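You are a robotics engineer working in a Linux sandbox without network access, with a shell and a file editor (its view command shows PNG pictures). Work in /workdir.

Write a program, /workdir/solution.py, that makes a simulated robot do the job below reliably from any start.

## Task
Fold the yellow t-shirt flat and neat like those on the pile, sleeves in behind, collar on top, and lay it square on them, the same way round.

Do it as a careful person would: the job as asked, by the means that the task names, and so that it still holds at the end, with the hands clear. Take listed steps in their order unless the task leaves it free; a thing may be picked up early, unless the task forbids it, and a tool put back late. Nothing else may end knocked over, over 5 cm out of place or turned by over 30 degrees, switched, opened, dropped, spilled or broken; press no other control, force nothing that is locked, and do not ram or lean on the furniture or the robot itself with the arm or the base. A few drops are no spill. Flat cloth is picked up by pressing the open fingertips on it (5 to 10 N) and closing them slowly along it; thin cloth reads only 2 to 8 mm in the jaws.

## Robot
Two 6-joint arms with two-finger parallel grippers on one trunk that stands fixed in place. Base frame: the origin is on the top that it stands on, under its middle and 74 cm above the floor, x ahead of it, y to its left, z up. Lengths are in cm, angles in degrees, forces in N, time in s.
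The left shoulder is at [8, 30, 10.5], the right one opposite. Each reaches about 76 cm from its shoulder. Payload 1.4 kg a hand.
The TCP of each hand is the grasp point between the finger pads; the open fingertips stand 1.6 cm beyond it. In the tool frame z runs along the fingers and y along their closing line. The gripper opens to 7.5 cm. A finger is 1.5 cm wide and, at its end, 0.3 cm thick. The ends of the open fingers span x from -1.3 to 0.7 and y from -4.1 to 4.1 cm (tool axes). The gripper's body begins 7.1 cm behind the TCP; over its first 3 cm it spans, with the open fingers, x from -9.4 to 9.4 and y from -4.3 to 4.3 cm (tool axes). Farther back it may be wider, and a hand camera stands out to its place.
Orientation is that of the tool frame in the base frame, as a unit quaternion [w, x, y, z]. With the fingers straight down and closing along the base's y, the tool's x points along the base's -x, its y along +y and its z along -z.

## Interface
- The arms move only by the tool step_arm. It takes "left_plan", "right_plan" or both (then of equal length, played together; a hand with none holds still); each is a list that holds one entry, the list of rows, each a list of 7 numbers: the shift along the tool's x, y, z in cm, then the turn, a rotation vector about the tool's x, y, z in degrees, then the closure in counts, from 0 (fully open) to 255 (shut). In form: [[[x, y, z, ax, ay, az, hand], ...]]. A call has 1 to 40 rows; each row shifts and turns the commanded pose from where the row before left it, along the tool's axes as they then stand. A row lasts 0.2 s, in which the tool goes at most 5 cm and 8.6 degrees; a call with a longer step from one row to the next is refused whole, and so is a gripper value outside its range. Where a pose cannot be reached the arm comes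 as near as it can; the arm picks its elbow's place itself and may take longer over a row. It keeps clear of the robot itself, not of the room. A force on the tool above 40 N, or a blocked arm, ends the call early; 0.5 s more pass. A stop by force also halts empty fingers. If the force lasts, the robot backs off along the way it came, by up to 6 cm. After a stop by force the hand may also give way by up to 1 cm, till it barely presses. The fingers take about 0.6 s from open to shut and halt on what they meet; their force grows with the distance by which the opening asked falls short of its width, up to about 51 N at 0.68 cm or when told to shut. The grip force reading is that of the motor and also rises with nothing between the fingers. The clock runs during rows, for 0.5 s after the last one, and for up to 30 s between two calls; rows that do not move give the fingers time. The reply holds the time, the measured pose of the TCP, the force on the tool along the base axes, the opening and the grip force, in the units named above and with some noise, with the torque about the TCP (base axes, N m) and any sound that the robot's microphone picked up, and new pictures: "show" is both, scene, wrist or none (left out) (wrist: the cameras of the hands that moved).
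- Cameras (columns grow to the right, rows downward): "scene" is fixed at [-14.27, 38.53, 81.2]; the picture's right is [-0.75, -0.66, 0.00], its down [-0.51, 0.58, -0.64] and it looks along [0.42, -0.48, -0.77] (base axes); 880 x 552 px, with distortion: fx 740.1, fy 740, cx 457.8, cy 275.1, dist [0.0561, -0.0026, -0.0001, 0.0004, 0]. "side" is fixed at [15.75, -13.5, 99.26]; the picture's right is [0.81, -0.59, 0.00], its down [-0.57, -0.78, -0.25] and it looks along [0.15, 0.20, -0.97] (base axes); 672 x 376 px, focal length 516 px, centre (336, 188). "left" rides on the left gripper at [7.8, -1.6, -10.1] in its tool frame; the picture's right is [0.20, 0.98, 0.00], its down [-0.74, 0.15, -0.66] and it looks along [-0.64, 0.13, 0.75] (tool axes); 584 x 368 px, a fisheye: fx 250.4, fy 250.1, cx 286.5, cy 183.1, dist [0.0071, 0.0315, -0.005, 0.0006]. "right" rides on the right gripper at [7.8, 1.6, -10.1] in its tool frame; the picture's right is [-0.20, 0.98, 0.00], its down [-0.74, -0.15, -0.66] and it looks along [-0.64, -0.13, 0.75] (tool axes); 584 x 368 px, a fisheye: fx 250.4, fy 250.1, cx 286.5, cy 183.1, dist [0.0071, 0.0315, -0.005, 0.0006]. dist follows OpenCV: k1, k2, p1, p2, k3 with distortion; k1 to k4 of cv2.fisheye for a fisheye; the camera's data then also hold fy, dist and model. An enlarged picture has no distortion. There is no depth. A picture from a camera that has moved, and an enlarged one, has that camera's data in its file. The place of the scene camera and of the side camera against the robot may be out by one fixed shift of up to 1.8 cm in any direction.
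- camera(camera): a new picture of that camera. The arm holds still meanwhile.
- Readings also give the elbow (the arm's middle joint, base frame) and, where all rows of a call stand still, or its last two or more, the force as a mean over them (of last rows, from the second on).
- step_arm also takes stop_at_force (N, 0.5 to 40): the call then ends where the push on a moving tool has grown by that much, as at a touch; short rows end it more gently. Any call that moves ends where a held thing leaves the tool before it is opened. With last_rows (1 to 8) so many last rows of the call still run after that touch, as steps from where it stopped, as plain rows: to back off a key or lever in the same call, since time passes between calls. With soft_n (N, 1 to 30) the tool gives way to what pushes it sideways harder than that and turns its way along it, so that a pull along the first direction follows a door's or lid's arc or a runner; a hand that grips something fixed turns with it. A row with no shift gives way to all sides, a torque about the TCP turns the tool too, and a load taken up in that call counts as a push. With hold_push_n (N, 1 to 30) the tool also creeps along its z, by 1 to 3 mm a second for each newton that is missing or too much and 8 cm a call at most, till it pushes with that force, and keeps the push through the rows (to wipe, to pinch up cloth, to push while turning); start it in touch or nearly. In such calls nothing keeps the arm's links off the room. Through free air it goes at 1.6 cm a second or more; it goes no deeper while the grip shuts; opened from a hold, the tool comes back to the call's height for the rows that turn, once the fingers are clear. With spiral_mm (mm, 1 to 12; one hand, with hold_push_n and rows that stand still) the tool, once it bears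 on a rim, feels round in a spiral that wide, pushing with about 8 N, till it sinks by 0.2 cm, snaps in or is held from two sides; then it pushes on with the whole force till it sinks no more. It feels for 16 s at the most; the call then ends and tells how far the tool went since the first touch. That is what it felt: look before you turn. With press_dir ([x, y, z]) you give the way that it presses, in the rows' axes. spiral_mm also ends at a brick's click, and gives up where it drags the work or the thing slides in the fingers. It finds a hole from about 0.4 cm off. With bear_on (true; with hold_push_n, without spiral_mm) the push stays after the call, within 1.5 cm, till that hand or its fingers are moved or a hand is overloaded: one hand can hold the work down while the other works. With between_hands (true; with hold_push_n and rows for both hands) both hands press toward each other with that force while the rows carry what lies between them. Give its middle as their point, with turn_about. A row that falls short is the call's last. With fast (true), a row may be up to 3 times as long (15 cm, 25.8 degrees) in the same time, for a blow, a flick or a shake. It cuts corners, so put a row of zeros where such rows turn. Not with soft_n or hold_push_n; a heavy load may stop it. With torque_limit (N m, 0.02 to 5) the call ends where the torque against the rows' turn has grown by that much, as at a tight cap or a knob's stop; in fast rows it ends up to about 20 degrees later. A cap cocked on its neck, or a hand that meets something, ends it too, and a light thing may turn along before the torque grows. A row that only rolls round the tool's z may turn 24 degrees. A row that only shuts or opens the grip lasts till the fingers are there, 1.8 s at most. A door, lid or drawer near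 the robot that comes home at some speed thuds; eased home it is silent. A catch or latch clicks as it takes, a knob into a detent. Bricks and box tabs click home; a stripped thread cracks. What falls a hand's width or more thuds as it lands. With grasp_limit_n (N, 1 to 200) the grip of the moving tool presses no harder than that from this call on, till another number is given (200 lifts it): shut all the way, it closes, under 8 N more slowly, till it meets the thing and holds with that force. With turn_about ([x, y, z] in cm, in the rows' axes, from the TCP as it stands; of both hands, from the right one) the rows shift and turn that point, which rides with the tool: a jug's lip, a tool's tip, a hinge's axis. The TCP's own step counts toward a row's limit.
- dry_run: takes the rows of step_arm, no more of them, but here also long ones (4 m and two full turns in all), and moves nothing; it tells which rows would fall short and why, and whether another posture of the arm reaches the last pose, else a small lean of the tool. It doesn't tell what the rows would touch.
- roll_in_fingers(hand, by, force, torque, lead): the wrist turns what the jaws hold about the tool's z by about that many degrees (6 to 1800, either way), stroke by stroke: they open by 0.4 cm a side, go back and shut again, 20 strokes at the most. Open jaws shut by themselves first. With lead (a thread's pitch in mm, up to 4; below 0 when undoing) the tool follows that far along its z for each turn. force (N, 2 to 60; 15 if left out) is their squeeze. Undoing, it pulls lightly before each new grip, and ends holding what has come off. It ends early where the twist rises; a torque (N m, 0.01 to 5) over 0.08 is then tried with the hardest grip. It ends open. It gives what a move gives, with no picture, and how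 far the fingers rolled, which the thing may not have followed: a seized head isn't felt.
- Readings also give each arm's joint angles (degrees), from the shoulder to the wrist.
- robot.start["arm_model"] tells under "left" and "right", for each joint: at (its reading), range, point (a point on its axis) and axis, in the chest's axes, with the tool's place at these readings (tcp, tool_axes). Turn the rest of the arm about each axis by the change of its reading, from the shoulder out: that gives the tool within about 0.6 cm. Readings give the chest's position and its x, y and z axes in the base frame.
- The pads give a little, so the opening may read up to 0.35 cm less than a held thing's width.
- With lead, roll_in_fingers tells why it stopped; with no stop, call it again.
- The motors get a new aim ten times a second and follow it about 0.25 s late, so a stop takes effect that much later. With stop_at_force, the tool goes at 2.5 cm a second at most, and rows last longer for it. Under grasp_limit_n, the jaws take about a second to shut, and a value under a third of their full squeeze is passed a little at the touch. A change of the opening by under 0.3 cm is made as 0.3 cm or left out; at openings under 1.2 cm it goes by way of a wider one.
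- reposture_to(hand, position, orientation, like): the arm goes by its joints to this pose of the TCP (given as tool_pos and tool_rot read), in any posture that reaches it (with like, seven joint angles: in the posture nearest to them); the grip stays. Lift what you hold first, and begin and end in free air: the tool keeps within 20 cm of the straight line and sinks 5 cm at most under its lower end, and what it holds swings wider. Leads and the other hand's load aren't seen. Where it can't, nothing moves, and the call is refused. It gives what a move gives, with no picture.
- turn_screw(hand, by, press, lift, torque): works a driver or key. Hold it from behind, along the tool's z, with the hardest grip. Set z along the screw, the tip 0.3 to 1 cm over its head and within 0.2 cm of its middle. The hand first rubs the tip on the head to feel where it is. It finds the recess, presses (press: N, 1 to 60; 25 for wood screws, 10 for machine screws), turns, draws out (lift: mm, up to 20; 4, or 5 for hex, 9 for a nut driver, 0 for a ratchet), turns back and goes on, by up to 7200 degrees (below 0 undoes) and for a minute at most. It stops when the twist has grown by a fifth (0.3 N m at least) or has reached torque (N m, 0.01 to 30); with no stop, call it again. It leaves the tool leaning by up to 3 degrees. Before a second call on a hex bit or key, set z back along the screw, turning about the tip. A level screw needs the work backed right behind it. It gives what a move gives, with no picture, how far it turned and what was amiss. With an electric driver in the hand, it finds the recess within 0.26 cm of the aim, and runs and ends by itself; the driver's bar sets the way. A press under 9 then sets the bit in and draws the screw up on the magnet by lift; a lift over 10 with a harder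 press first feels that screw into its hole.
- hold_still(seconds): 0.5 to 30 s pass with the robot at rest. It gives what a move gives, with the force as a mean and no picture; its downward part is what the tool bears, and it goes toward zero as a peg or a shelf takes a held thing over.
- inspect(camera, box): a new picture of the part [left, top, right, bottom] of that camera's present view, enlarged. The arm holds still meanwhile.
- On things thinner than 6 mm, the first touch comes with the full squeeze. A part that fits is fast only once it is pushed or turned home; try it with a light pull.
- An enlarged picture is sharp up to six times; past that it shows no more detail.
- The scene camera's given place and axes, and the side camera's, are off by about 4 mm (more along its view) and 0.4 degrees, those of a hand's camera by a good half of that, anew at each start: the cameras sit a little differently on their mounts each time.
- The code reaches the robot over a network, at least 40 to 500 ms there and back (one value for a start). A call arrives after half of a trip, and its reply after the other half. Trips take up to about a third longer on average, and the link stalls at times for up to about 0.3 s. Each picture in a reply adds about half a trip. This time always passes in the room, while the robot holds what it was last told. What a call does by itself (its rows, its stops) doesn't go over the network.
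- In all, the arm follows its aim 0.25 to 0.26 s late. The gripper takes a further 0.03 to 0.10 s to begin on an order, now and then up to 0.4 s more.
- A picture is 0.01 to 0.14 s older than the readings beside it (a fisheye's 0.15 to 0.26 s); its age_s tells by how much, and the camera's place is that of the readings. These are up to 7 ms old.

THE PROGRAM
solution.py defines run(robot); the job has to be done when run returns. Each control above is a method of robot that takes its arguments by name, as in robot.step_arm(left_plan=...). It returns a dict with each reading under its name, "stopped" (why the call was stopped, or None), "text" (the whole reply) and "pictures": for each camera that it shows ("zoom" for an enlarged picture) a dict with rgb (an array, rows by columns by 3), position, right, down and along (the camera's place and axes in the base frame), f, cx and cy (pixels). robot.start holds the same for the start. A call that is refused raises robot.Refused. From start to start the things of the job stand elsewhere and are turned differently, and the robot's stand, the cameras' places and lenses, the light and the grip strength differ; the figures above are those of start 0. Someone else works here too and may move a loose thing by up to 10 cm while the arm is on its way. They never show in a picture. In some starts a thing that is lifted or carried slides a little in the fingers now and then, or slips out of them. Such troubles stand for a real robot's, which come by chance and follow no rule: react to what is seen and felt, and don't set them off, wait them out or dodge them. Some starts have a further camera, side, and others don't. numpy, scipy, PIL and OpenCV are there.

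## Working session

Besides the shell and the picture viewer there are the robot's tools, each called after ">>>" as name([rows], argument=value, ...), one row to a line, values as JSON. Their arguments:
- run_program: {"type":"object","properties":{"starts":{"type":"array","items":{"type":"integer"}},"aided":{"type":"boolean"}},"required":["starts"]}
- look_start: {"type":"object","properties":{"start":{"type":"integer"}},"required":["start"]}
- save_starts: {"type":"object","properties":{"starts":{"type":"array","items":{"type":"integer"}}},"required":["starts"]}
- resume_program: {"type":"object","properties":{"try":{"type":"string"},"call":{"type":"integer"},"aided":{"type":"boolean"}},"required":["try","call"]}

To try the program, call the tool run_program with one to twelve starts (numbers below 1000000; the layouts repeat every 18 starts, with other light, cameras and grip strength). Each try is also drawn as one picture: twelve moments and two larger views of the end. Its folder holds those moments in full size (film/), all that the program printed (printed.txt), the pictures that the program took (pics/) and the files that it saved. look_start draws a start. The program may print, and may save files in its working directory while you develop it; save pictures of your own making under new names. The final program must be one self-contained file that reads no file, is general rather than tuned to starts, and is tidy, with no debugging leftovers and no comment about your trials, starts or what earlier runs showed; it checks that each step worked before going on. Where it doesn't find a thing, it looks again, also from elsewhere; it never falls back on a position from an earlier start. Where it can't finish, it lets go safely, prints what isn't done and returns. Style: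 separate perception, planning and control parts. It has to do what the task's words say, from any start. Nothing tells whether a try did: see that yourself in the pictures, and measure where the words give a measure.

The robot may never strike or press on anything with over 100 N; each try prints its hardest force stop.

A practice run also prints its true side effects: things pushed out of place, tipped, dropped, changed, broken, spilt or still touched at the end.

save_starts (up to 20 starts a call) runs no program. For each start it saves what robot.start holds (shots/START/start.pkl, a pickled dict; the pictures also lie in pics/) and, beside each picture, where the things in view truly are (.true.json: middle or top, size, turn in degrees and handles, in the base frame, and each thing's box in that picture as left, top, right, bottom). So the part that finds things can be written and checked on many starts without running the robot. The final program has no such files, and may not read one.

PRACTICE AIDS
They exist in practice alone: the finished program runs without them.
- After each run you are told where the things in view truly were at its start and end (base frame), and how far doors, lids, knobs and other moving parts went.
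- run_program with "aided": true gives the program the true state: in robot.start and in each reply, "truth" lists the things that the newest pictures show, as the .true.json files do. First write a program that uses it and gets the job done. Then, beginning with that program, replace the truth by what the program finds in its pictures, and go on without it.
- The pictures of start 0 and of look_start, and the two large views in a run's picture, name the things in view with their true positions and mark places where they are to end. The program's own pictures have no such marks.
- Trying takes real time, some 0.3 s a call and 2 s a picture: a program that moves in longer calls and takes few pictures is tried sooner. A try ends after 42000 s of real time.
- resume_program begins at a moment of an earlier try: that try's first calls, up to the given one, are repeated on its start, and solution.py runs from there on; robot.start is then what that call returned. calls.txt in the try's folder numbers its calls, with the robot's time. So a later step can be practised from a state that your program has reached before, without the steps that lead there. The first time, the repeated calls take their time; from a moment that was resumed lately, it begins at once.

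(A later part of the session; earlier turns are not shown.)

View /workdir/runs/003_start1/film.png

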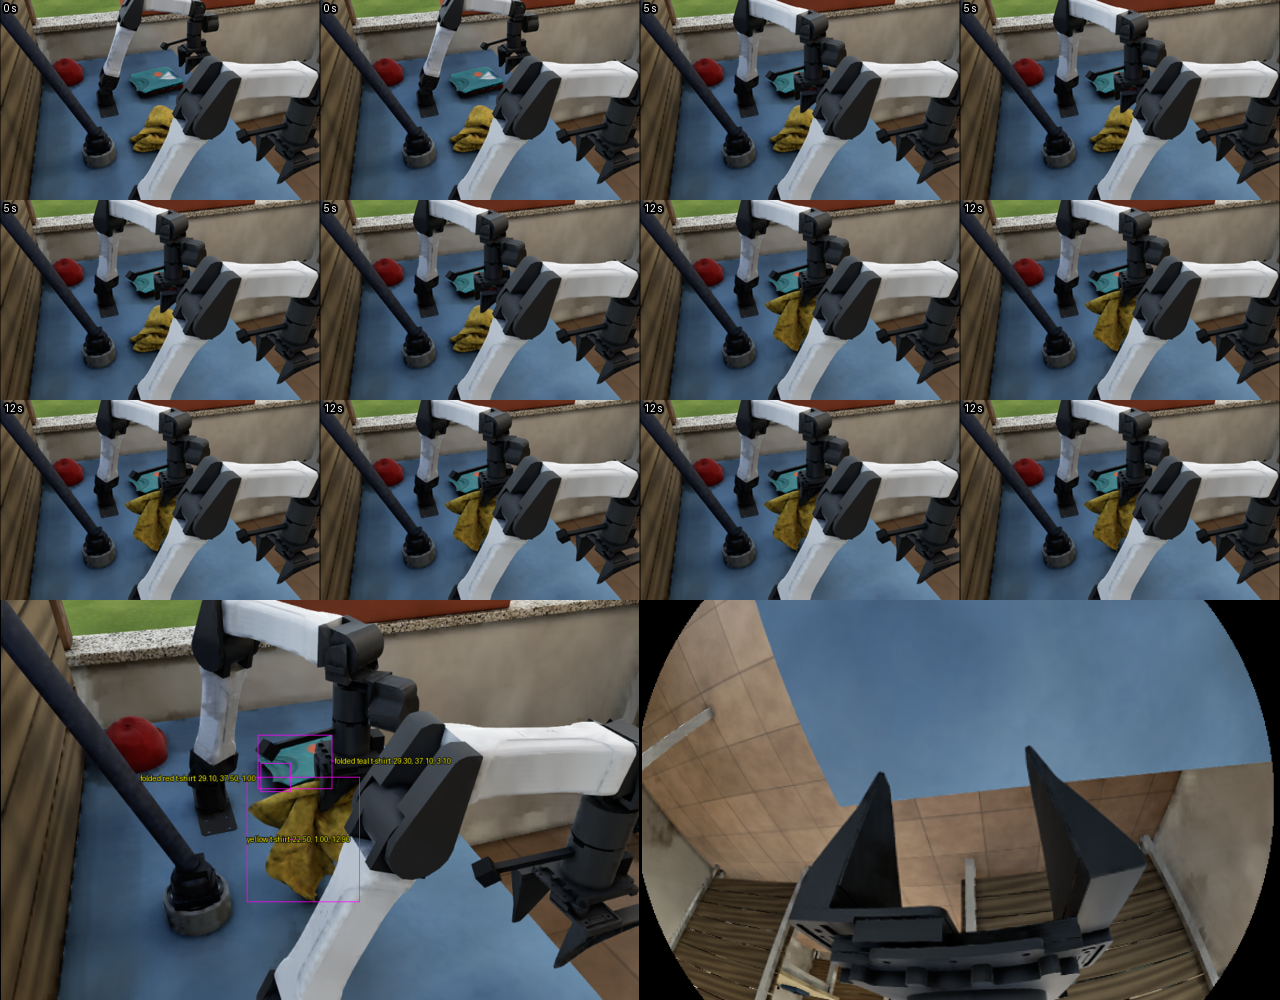

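View /workdir/tmp/a.jpg

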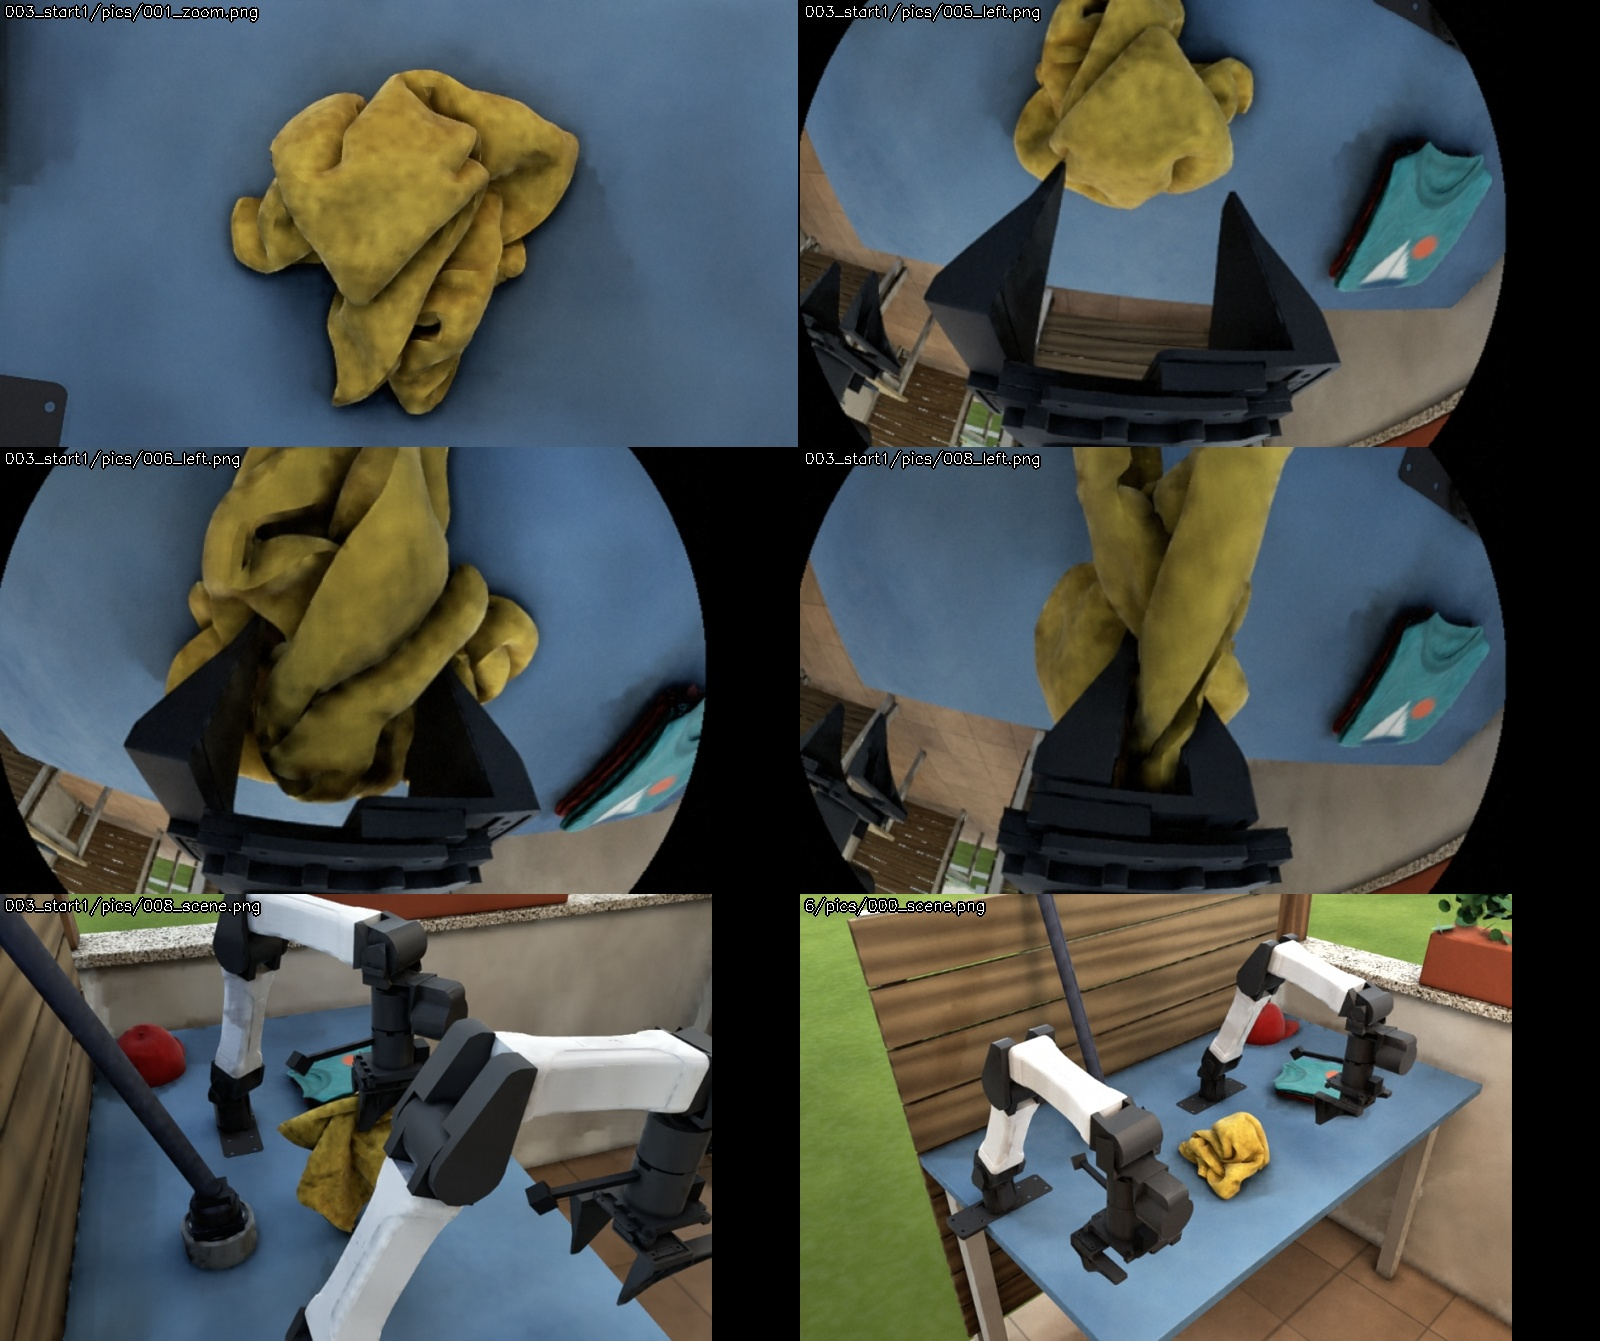

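View /workdir/tmp/a.jpg

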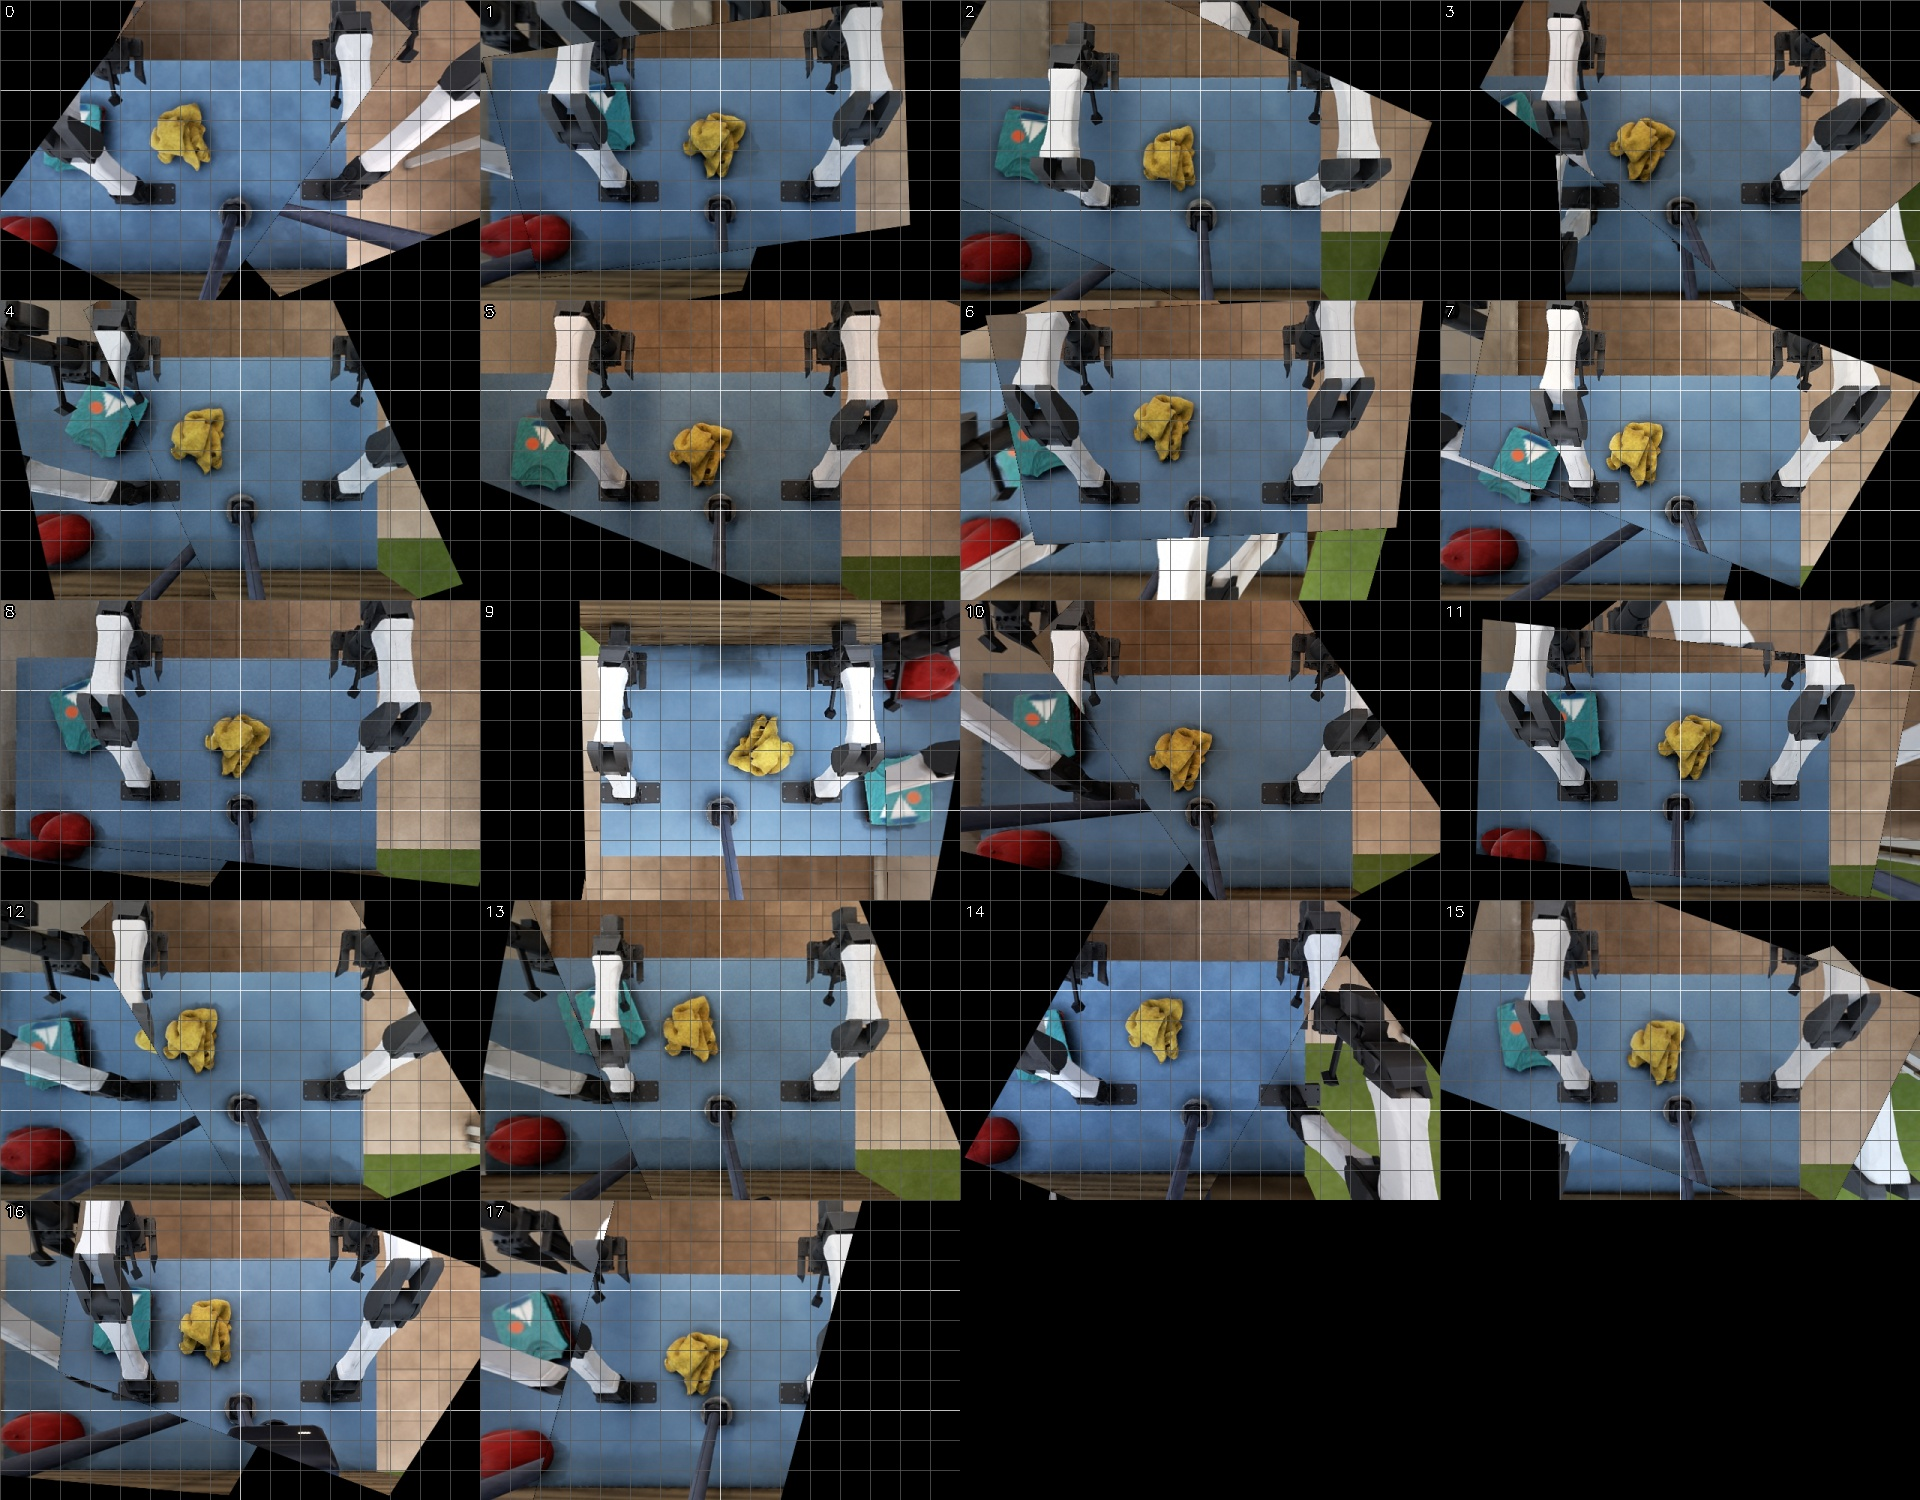

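```bash
cd /workdir && cat > dev/motion0.py <<'E'
class Arms:
    def __init__(self, robot, model=None, cmd=None):
        self.robot = robot
        self.last = robot.start
        chest = np.array([0, 0, 10.5])
        model = model or robot.start["arm_model"]
        self.chain = {h: Chain(model[h], chest) for h in HANDS}
        self.aim = {h: (self.pos(h), self.rot(h)) for h in HANDS}
        self.grip = {h: 0 if self.last[h + "_width"] > 3 else 255 for h in HANDS}
        self.t0 = time.time()

    def pos(self, h): return np.array(self.last[h + "_tool_pos"])
    def rot(self, h): return rot_of(self.last[h + "_tool_rot"])
    def width(self, h): return self.last[h + "_width"]

    def azimuth(self, h, p):
        d = np.asarray(p, float)[:2] - self.chain[h].point[0, :2]
        return np.degrees(np.arctan2(d[1], d[0]))

    def pose(self, h, p, tilt=0.0, yaw=None, roll=0.0):
        az = self.azimuth(h, p)
        if yaw is not None: roll = yaw - az
        return np.array(p, float), turn([0, 0, 1], az) @ turn([0, 1, 0], -tilt) @ turn([0, 0, 1], roll) @ np.diag([-1.0, 1, -1])

    def easy(self, h, p, yaw=None, roll=0.0, least=0):
        for tilt in range(least, 170, 5):
            P = self.pose(h, p, tilt, yaw, roll)
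            az = self.azimuth(h, p)
            q0 = self.chain[h].q0.copy(); q0[0] = az * self.chain[h].axis[0, 2]
            if self.chain[h].inverse(*P, q0, margin=4)[1] < 0.1: return P
        raise ValueError((h, p))

    def move(self, paths, speed=4.5, spin=8.0, grip=None, hold=0, **kw):
        paths = {h: (p if isinstance(p, list) else [p]) for h, p in paths.items()}
        self.grip.update(grip or {})
        rows = {h: [] for h in paths}
        for i in range(max(map(len, paths.values()))):
            seg = {}
            for h, path in paths.items():
                p0, R0 = self.aim[h]
                p1, R1 = path[min(i, len(path) - 1)]
                seg[h] = (p1 - p0, Rot.from_matrix(R0.T @ R1).as_rotvec())
            n = int(np.ceil(max([1e-3] + [max(np.linalg.norm(d) / speed, np.degrees(np.linalg.norm(w)) / spin) for d, w in seg.values()])))
            for h, (d, w) in seg.items():
                p, R = self.aim[h]
                for _ in range(n):
                    rows[h].append([float(v) for v in np.r_[R.T @ d / n, np.degrees(w) / n]] + [self.grip[h]])
                    R = R @ Rot.from_rotvec(w / n).as_matrix()
                self.aim[h] = (p + d, R)
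        for h in rows: rows[h] += [[0] * 6 + [self.grip[h]]] * hold
        n = len(next(iter(rows.values())))
        for i in range(0, n, 40):
            t = time.time(); ts = self.last["time"]
            self.last = self.robot.step_arm(**{h + "_plan": [r[i:i + 40]] for h, r in rows.items()}, **kw)
            print(f"t={self.last['time']} rows {n} sim {self.last['time']-ts:.1f} real {time.time()-t:.0f}", self.last["stopped"], [l for l in self.last["text"].split("\n") if not l.startswith(("left_", "right_", "chest", "time")) and "joints allow" not in l])
        for h in rows:
            print("   ", h, "aim", self.aim[h][0].round(1), "err", (self.pos(h) - self.aim[h][0]).round(2), np.degrees(Rot.from_matrix(self.rot(h) @ self.aim[h][1].T).as_rotvec()).round(1), "w", self.width(h), "F", self.last[h + "_wrist_force"], "q", self.last[h + "_joint angles"])
        return self.last

    def zoom(self, cam, pts):
        v = View(self.robot.start["pictures"][cam]) if cam in self.robot.start.get("pictures", {}) else View(self.robot.camera(camera=cam)["pictures"][cam])
        uv = v.project(np.array(pts, float)); H, W = v.rgb.shape[:2]
        lo = np.clip(uv.min(0), 0, [W - 10, H - 10]); hi = np.clip(uv.max(0), 10, [W, H])
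        r = self.robot.inspect(camera=cam, box=[int(a) for a in (*lo, *hi)])
        return r

def shirt(r):
    t = [t for t in r.get("truth", []) if t["name"].startswith("yellow")]
    if t: print("   truth", {k: v for k, v in t[0].items() if k not in ("name",)})
    return t[0] if t else None
E
cat > dev/e2.py <<'E'
def run(robot):
    import os,sys
    print(os.getcwd(), time.time(), sys.version, cv2.__version__)
    A=Arms(robot)
    for p in ([35,20,20],[30,0,30],[30,10,50],[30,20,65],[25,25,75],[40,40,30],[45,25,12],[40,-15,3]):
        P=A.easy('left',p)
        if p[2]==3:
            A.move({'right':A.easy('right',[25,-50,20])})
            A.move({'left':A.easy('left',[45,-15,15])})
        A.move({'left':P},show='wrist')
        A.move({'left':P})
    for i in range(4):
        A.move({'left':A.easy('left',[40,-15,2.5-0.5*i])})
    A.move({'left':A.aim['left']},hold_push_n=6,hold=4)
    A.move({'left':A.aim['left']},hold_push_n=6,grip={'left':255})
    A.move({'left':A.easy('left',[40,-15,10])})
    A.move({'left':A.easy('left',[40,15,40])},fast=True,speed=14,spin=24)
    A.move({'left':A.aim['left']})
    A.move({'left':A.easy('left',[40,-15,20])},fast=True,speed=9,spin=16)
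    A.move({'left':A.aim['left']})
    print(time.time())
E
cat dev/base.py dev/motion0.py dev/e2.py > solution.py
```

```text
(no output)
```

>>> run_program(starts=[0,1,4,6,8,13,14,16,18,19,22,24], aided=true)

```text
start 0: the program ran to its end; ended at 46 s after 29 calls; force stops 0; side effects: none; picture: runs/004_start0/film.png
truly, at the start (base frame, cm): yellow t-shirt middle [24.2, 17.5, 3.6], its own corners (two of the hem, then the upper outer ends) [[24.3, 18.5, 2.4], [23.5, 18.8, 0.1], [24.7, 12.7, 0.1], [17.4, 25.2, 0.1]], the middle of its top edge [17.5, 15.3, 0.5], 18% lying open; folded teal t-shirt middle [24.0, 51.3, 3.1], turned 87.0 degrees; folded red t-shirt middle [24.2, 52.4, 1.0], turned 85.0 degrees
truly, at the end (base frame, cm): yellow t-shirt middle [24.2, 17.5, 3.6], its own corners (two of the hem, then the upper outer ends) [[24.3, 18.5, 2.4], [23.5, 18.8, 0.1], [24.7, 12.7, 0.1], [17.4, 25.2, 0.1]], the middle of its top edge [17.5, 15.3, 0.5], 18% lying open
3.6, 90.5, 0.4]
t=28.1 rows 9 sim 2.7 real 2 None []
    left aim [ 45. -15.  15.] err [-0.83  0.2   0.47] [-0.5  1.4  0.3] w 7.5 F [-4.9, 4.1, -2.5] q [49.3, 45.7, 0.0, 42.5, 47.4, 89.4, 1.3]
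t=29.5 rows 3 sim 1.4 real 2 None []
    left aim [ 40. -15.   3.] err [-0.22 -0.07  0.27] [-1.1 -0.   0.3] w 7.5 F [-5.6, 7.0, -2.9] q [53.0, 59.6, 0.0, 37.3, 57.3, 89.6, 0.6]
t=30.7 rows 1 sim 1.2 real 1 None []
    left aim [ 40. -15.   3.] err [-0.28 -0.07  0.69] [-1.1 -0.   0.3] w 7.5 F [-4.3, 4.3, -2.4] q [53.0, 59.9, 0.0, 36.0, 58.4, 89.6, 0.6]
t=31.7 rows 1 sim 1.0 real 1 None []
    left aim [ 40.  -15.    2.5] err [-0.24 -0.07  1.18] [-1.1 -0.   0.3] w 7.5 F [-0.7, 0.2, 1.4] q [53.0, 59.9, 0.0, 35.9, 58.4, 89.6, 0.6]
t=32.8 rows 1 sim 1.1 real 1 None []
    left aim [ 40. -15.   2.] err [-0.18 -0.19  1.37] [-1.1 -0.   0.3] w 7.5 F [0.3, -1.2, 1.2] q [53.0, 60.0, 0.0, 36.4, 57.6, 89.6, 0.6]
t=33.8 rows 1 sim 1.0 real 1 None []
    left aim [ 40.  -15.    1.5] err [-0.25 -0.05  0.97] [-0.6  0.3  0.3] w 7.5 F [0.9, -1.0, 1.5] q [53.0, 60.1, 0.0, 38.1, 56.5, 89.6, 0.6]
t=34.9 rows 1 sim 1.1 real 1 None []
    left aim [ 40. -15.   1.] err [-0.23 -0.04  1.46] [-0.7  0.2  0.3] w 7.49 F [3.7, -2.7, 7.2] q [53.0, 60.0, 0.0, 38.5, 56.1, 89.6, 0.6]
t=36.7 rows 5 sim 1.8 real 1 None []
    left aim [ 40. -15.   1.] err [-0.23 -0.03  1.43] [-0.7  0.2  0.3] w 7.49 F [-0.5, 1.4, 6.2] q [52.9, 59.8, 0.0, 38.9, 55.9, 89.6, 0.6]
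t=38.3 rows 1 sim 1.6 real 1 None []
    left aim [ 40. -15.   1.] err [ 0.   -0.27  1.43] [-1.4 -0.1  0.2] w 0.0 F [1.1, -2.0, 5.9] q [52.9, 59.7, 0.0, 39.2, 54.9, 89.4, 0.5]
t=39.7 rows 2 sim 1.4 real 1 None []
    left aim [ 40. -15.  10.] err [ 0.4  -0.61 -1.  ] [-1.1 -0.   0.2] w 0.0 F [3.6, -4.6, 0.4] q [52.8, 58.6, 0.0, 27.5, 63.0, 89.6, 0.4]
t=41.5 rows 4 sim 1.8 real 1 None []
    left aim [40. 15. 40.] err [ 0.53 -0.22 -0.1 ] [-0.8 -1.7  1.3] w 0.0 F [-0.8, 1.1, -3.9] q [24.4, 5.7, 0.0, 45.7, 71.8, 91.7, 1.1]
t=42.5 rows 1 sim 1.0 real 1 None []
    left aim [40. 15. 40.] err [ 0.05 -0.19 -0.55] [-0.4 -0.1  1. ] w 0.0 F [-1.3, 1.2, -3.2] q [24.4, 5.7, 0.0, 45.7, 73.3, 91.1, 1.1]
t=44.4 rows 5 sim 1.9 real 2 None []
    left aim [ 40. -15.  20.] err [-0.11  0.23 -0.99] [0.8 0.7 1.1] w 0.0 F [-2.9, 3.2, -3.3] q [53.0, 39.9, 0.0, 43.9, 52.3, 90.7, 0.9]
t=45.4 rows 1 sim 1.0 real 1 None []
    left aim [ 40. -15.  20.] err [-0.12  0.   -0.4 ] [0.1 0.3 0.6] w 0.0 F [-3.7, 4.9, -2.7] q [53.1, 39.9, 0.0, 43.0, 52.3, 90.4, 0.6]
1798964286.0934265

start 1: the program ran to its end; ended at 38 s after 29 calls; force stops 0; side effects: none; picture: runs/004_start1/film.png
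truly, at the start (base frame, cm): yellow t-shirt middle [21.8, 1.8, 3.6], its own corners (two of the hem, then the upper outer ends) [[22.5, 2.5, 2.4], [22.0, 3.2, 0.1], [19.4, -2.4, 0.1], [20.8, 11.9, 0.1]], the middle of its top edge [15.1, 3.9, 0.5], 18% lying open; folded teal t-shirt middle [29.3, 37.1, 3.1], turned 97.0 degrees; folded red t-shirt middle [29.1, 37.5, 1.0], turned 94.0 degrees
truly, at the end (base frame, cm): yellow t-shirt middle [21.8, 1.8, 3.6], its own corners (two of the hem, then the upper outer ends) [[22.5, 2.5, 2.4], [22.0, 3.2, 0.1], [19.4, -2.4, 0.1], [20.8, 11.9, 0.1]], the middle of its top edge [15.1, 3.9, 0.5], 18% lying open
3.0, 90.5, 0.9]
t=24.0 rows 9 sim 2.5 real 2 None []
    left aim [ 45. -15.  15.] err [-0.67  0.38  0.17] [-0.4  1.1 -0. ] w 7.51 F [-0.9, 2.3, 0.6] q [49.0, 44.9, 0.0, 44.6, 45.9, 89.2, 0.8]
t=25.2 rows 3 sim 1.2 real 1 None []
    left aim [ 40. -15.   3.] err [ 0.03 -0.1   0.33] [-1.  -0.2  0.3] w 7.51 F [-5.5, 6.3, -1.4] q [52.8, 60.2, 0.0, 36.1, 57.7, 89.7, 0.4]
t=26.0 rows 1 sim 0.8 real 1 None []
    left aim [ 40. -15.   3.] err [-0.12  0.05  0.51] [-0.8  0.   0.4] w 7.51 F [-4.0, 4.2, -1.2] q [52.9, 60.2, 0.0, 35.6, 58.6, 89.7, 0.4]
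t=26.8 rows 1 sim 0.8 real 1 None []
    left aim [ 40.  -15.    2.5] err [-0.13  0.04  1.  ] [-0.8  0.   0.4] w 7.51 F [-0.1, -1.0, 1.2] q [52.9, 60.2, 0.0, 35.8, 58.5, 89.7, 0.5]
t=27.7 rows 1 sim 0.9 real 1 None []
    left aim [ 40. -15.   2.] err [-0.18  0.17  0.67] [-0.4  0.3  0.4] w 7.51 F [1.7, -0.8, 0.4] q [52.8, 60.1, 0.0, 37.7, 57.2, 89.7, 0.5]
t=28.5 rows 1 sim 0.8 real 1 None []
    left aim [ 40.  -15.    1.5] err [-0.17  0.11  0.65] [-0.4  0.3  0.3] w 7.51 F [2.5, -2.6, 0.9] q [52.9, 60.0, 0.0, 39.1, 55.8, 89.7, 0.5]
t=29.3 rows 1 sim 0.8 real 1 None []
    left aim [ 40. -15.   1.] err [-0.1  -0.01  0.97] [-0.8  0.   0.4] w 7.48 F [2.5, -4.7, 5.5] q [52.9, 59.5, 0.0, 40.5, 54.4, 89.8, 0.5]
t=30.9 rows 5 sim 1.6 real 1 None []
    left aim [ 40. -15.   1.] err [-0.08 -0.01  0.94] [-0.8  0.   0.4] w 7.48 F [-1.4, 0.3, 3.4] q [52.9, 59.6, 0.0, 40.4, 54.4, 89.8, 0.5]
t=32.3 rows 1 sim 1.4 real 1 None []
    left aim [ 40. -15.   1.] err [ 0.06 -0.2   0.95] [-1.2 -0.5  0.3] w 0.0 F [-1.0, 1.9, 1.1] q [53.0, 59.6, 0.0, 40.6, 53.6, 89.9, 0.4]
t=33.3 rows 2 sim 1.0 real 1 None []
    left aim [ 40. -15.  10.] err [ 0.13 -0.37 -2.05] [-0.   0.3  0.3] w 0.0 F [0.2, 0.5, 0.2] q [53.0, 57.2, 0.0, 32.4, 60.5, 89.9, 0.4]
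t=34.8 rows 4 sim 1.5 real 1 None []
    left aim [40. 15. 40.] err [1.22 0.17 0.96] [-1.6 -4.5  1.9] w 0.0 F [0.7, 0.3, 2.1] q [23.4, 5.1, 0.0, 46.1, 69.0, 91.4, 0.5]
t=35.6 rows 1 sim 0.8 real 1 None []
    left aim [40. 15. 40.] err [ 0.21  0.31 -0.08] [-0.7 -1.4  0.8] w 0.0 F [-1.1, -0.4, 0.1] q [23.3, 5.1, 0.0, 45.9, 72.5, 90.1, 0.2]
t=37.3 rows 5 sim 1.7 real 1 None []
    left aim [ 40. -15.  20.] err [ 0.22  0.57 -0.85] [1.  0.9 1. ] w 0.0 F [-3.9, 3.7, -4.3] q [52.4, 40.4, 0.0, 42.6, 53.4, 90.3, 0.5]
t=38.1 rows 1 sim 0.8 real 1 None []
    left aim [ 40. -15.  20.] err [ 0.24  0.34 -0.27] [0.2 0.3 0.7] w 0.0 F [-3.0, 3.9, -2.7] q [52.5, 40.4, 0.0, 41.6, 53.4, 90.1, 0.2]
1798964278.2260873

start 4: the program ran to its end; ended at 41 s after 29 calls; force stops 0; side effects: none; picture: runs/004_start4/film.png
truly, at the start (base frame, cm): yellow t-shirt middle [22.9, 13.6, 3.6], its own corners (two of the hem, then the upper outer ends) [[23.3, 14.5, 2.4], [22.6, 15.0, 0.1], [22.1, 8.8, 0.1], [18.4, 22.8, 0.1]], the middle of its top edge [15.8, 13.2, 0.5], 18% lying open; folded teal t-shirt middle [29.6, 41.6, 3.1], turned 61.0 degrees; folded red t-shirt middle [30.3, 41.8, 1.0], turned 59.0 degrees
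truly, at the end (base frame, cm): yellow t-shirt middle [22.9, 13.6, 3.6], its own corners (two of the hem, then the upper outer ends) [[23.3, 14.5, 2.4], [22.6, 15.0, 0.1], [22.1, 8.8, 0.1], [18.4, 22.8, 0.1]], the middle of its top edge [15.8, 13.2, 0.5], 18% lying open
0, 82.6, 83.4, 90.4, 0.4]
t=25.6 rows 9 sim 2.6 real 2 None []
    left aim [ 45. -15.  15.] err [-0.68  0.5   0.25] [-0.3  1.5  0.5] w 7.5 F [-3.9, 4.4, -1.9] q [49.0, 45.1, 0.0, 43.9, 46.7, 89.2, 1.2]
t=26.8 rows 3 sim 1.2 real 2 None []
    left aim [ 40. -15.   3.] err [ 0.02 -0.12  0.32] [-1.4 -0.2  0.4] w 7.5 F [-2.2, 3.3, 0.1] q [52.8, 59.8, 0.0, 37.1, 57.0, 89.4, 0.5]
t=27.8 rows 1 sim 1.0 real 1 None []
    left aim [ 40. -15.   3.] err [-0.03 -0.07  0.3 ] [-1.2 -0.   0.4] w 7.5 F [-0.7, 2.0, -0.8] q [52.8, 59.8, 0.0, 37.1, 57.1, 89.4, 0.5]
t=28.7 rows 1 sim 0.9 real 1 None []
    left aim [ 40.  -15.    2.5] err [-0.1  -0.01  0.67] [-1.1  0.1  0.3] w 7.5 F [2.3, -2.7, 1.2] q [52.8, 59.8, 0.0, 37.2, 57.2, 89.4, 0.5]
t=29.6 rows 1 sim 0.9 real 1 None []
    left aim [ 40. -15.   2.] err [-0.17  0.07  0.77] [-0.7  0.4  0.3] w 7.5 F [1.9, -1.8, 1.2] q [52.8, 59.9, 0.0, 37.9, 56.9, 89.4, 0.5]
t=30.5 rows 1 sim 0.9 real 1 None []
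    left aim [ 40.  -15.    1.5] err [-0.12  0.03  1.23] [-0.8  0.3  0.3] w 7.5 F [2.7, -4.4, 6.4] q [52.8, 59.8, 0.0, 38.3, 56.4, 89.5, 0.5]
t=31.4 rows 1 sim 0.9 real 1 None []
    left aim [ 40. -15.   1.] err [-0.15  0.04  1.69] [-1.  -0.1  0.4] w 7.5 F [2.0, -4.0, 6.9] q [52.9, 59.0, 0.0, 39.9, 55.3, 89.7, 0.5]
t=33.0 rows 5 sim 1.6 real 1 None []
    left aim [ 40. -15.   1.] err [-0.14  0.04  1.67] [-1.  -0.3  0.5] w 7.5 F [2.8, -4.3, 7.2] q [52.9, 58.8, 0.0, 40.3, 54.9, 89.8, 0.5]
t=34.3 rows 1 sim 1.3 real 1 None []
    left aim [ 40. -15.   1.] err [0.23 0.22 1.57] [-0.5 -1.1  0.7] w 0.0 F [-5.2, 6.0, 0.8] q [52.8, 59.0, 0.0, 40.3, 54.6, 90.8, 0.2]
t=35.5 rows 2 sim 1.2 real 1 None []
    left aim [ 40. -15.  10.] err [ 0.89 -0.52  0.57] [-1.9 -1.9  0.6] w 0.0 F [2.4, -3.7, 1.5] q [52.7, 58.0, 0.0, 25.6, 63.7, 90.6, 0.1]
t=37.1 rows 4 sim 1.6 real 1 None []
    left aim [40. 15. 40.] err [1.14 0.02 1.06] [-1.6 -4.1  1.9] w 0.0 F [-0.6, 1.0, 1.0] q [23.7, 6.1, 0.0, 44.0, 70.5, 91.6, 0.8]
t=38.0 rows 1 sim 0.9 real 1 None []
    left aim [40. 15. 40.] err [0.24 0.15 0.11] [-0.9 -1.2  1. ] w 0.0 F [-1.4, 0.1, -1.5] q [23.5, 6.1, 0.0, 43.9, 73.6, 90.4, 0.7]
t=39.6 rows 5 sim 1.6 real 1 None []
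    left aim [ 40. -15.  20.] err [-0.01  0.01 -0.88] [0.5 0.4 1.1] w 0.0 F [-3.7, 3.3, -4.4] q [53.1, 40.5, 0.0, 42.8, 52.5, 90.8, 0.9]
t=40.5 rows 1 sim 0.9 real 1 None []
    left aim [ 40. -15.  20.] err [ 0.01 -0.21 -0.33] [ 0.  -0.   0.8] w 0.0 F [-2.8, 3.0, -2.4] q [53.2, 40.5, 0.0, 41.9, 52.5, 90.7, 0.8]
1798964259.3718007

start 6: the program ran to its end; ended at 38 s after 29 calls; force stops 0; side effects: none; picture: runs/004_start6/film.png
truly, at the start (base frame, cm): yellow t-shirt middle [27.6, 12.0, 3.6], its own corners (two of the hem, then the upper outer ends) [[28.2, 12.8, 2.4], [27.6, 13.4, 0.1], [25.6, 7.6, 0.1], [25.6, 22.0, 0.1]], the middle of its top edge [20.6, 13.4, 0.5], 18% lying open; folded teal t-shirt middle [22.9, 51.5, 3.1], turned 111.0 degrees; folded red t-shirt middle [22.7, 52.2, 1.0], turned 109.0 degrees
truly, at the end (base frame, cm): yellow t-shirt middle [27.6, 12.0, 3.6], its own corners (two of the hem, then the upper outer ends) [[28.2, 12.8, 2.4], [27.6, 13.4, 0.1], [25.6, 7.6, 0.1], [25.6, 22.0, 0.1]], the middle of its top edge [20.6, 13.4, 0.5], 18% lying open
2.8, 90.4, 0.7]
t=23.4 rows 9 sim 2.4 real 2 None []
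    left aim [ 45. -15.  15.] err [-0.72  0.52  0.21] [-0.1  1.6  0. ] w 7.5 F [-4.0, 4.1, -2.2] q [49.0, 45.2, 0.0, 43.8, 47.0, 89.1, 0.9]
t=24.7 rows 3 sim 1.3 real 2 None []
    left aim [ 40. -15.   3.] err [-0.35  0.04 -0.45] [-0.4  0.4 -0.1] w 7.5 F [-4.2, 5.0, -1.1] q [53.0, 59.8, 0.0, 38.4, 56.6, 89.6, 0.2]
t=25.5 rows 1 sim 0.8 real 1 None []
    left aim [ 40. -15.   3.] err [-0.36  0.03 -0.44] [-0.4  0.4 -0.1] w 7.5 F [-3.5, 4.0, -1.8] q [53.0, 59.8, 0.0, 38.4, 56.6, 89.6, 0.3]
t=26.4 rows 1 sim 0.9 real 1 None []
    left aim [ 40.  -15.    2.5] err [-0.31  0.07  0.04] [-0.4  0.4 -0. ] w 7.5 F [-2.9, 3.4, -0.7] q [53.0, 59.8, 0.0, 38.5, 56.5, 89.6, 0.2]
t=27.2 rows 1 sim 0.8 real 1 None []
    left aim [ 40. -15.   2.] err [-0.24  0.    0.56] [-0.5  0.2  0. ] w 7.5 F [1.2, -2.8, 0.5] q [53.0, 59.8, 0.0, 38.6, 56.3, 89.6, 0.2]
t=28.0 rows 1 sim 0.8 real 1 None []
    left aim [ 40.  -15.    1.5] err [-0.21 -0.06  0.83] [-0.7  0.1  0.1] w 7.5 F [0.0, -0.5, 1.7] q [53.0, 59.8, 0.0, 39.2, 55.6, 89.6, 0.2]
t=28.9 rows 1 sim 0.9 real 1 None []
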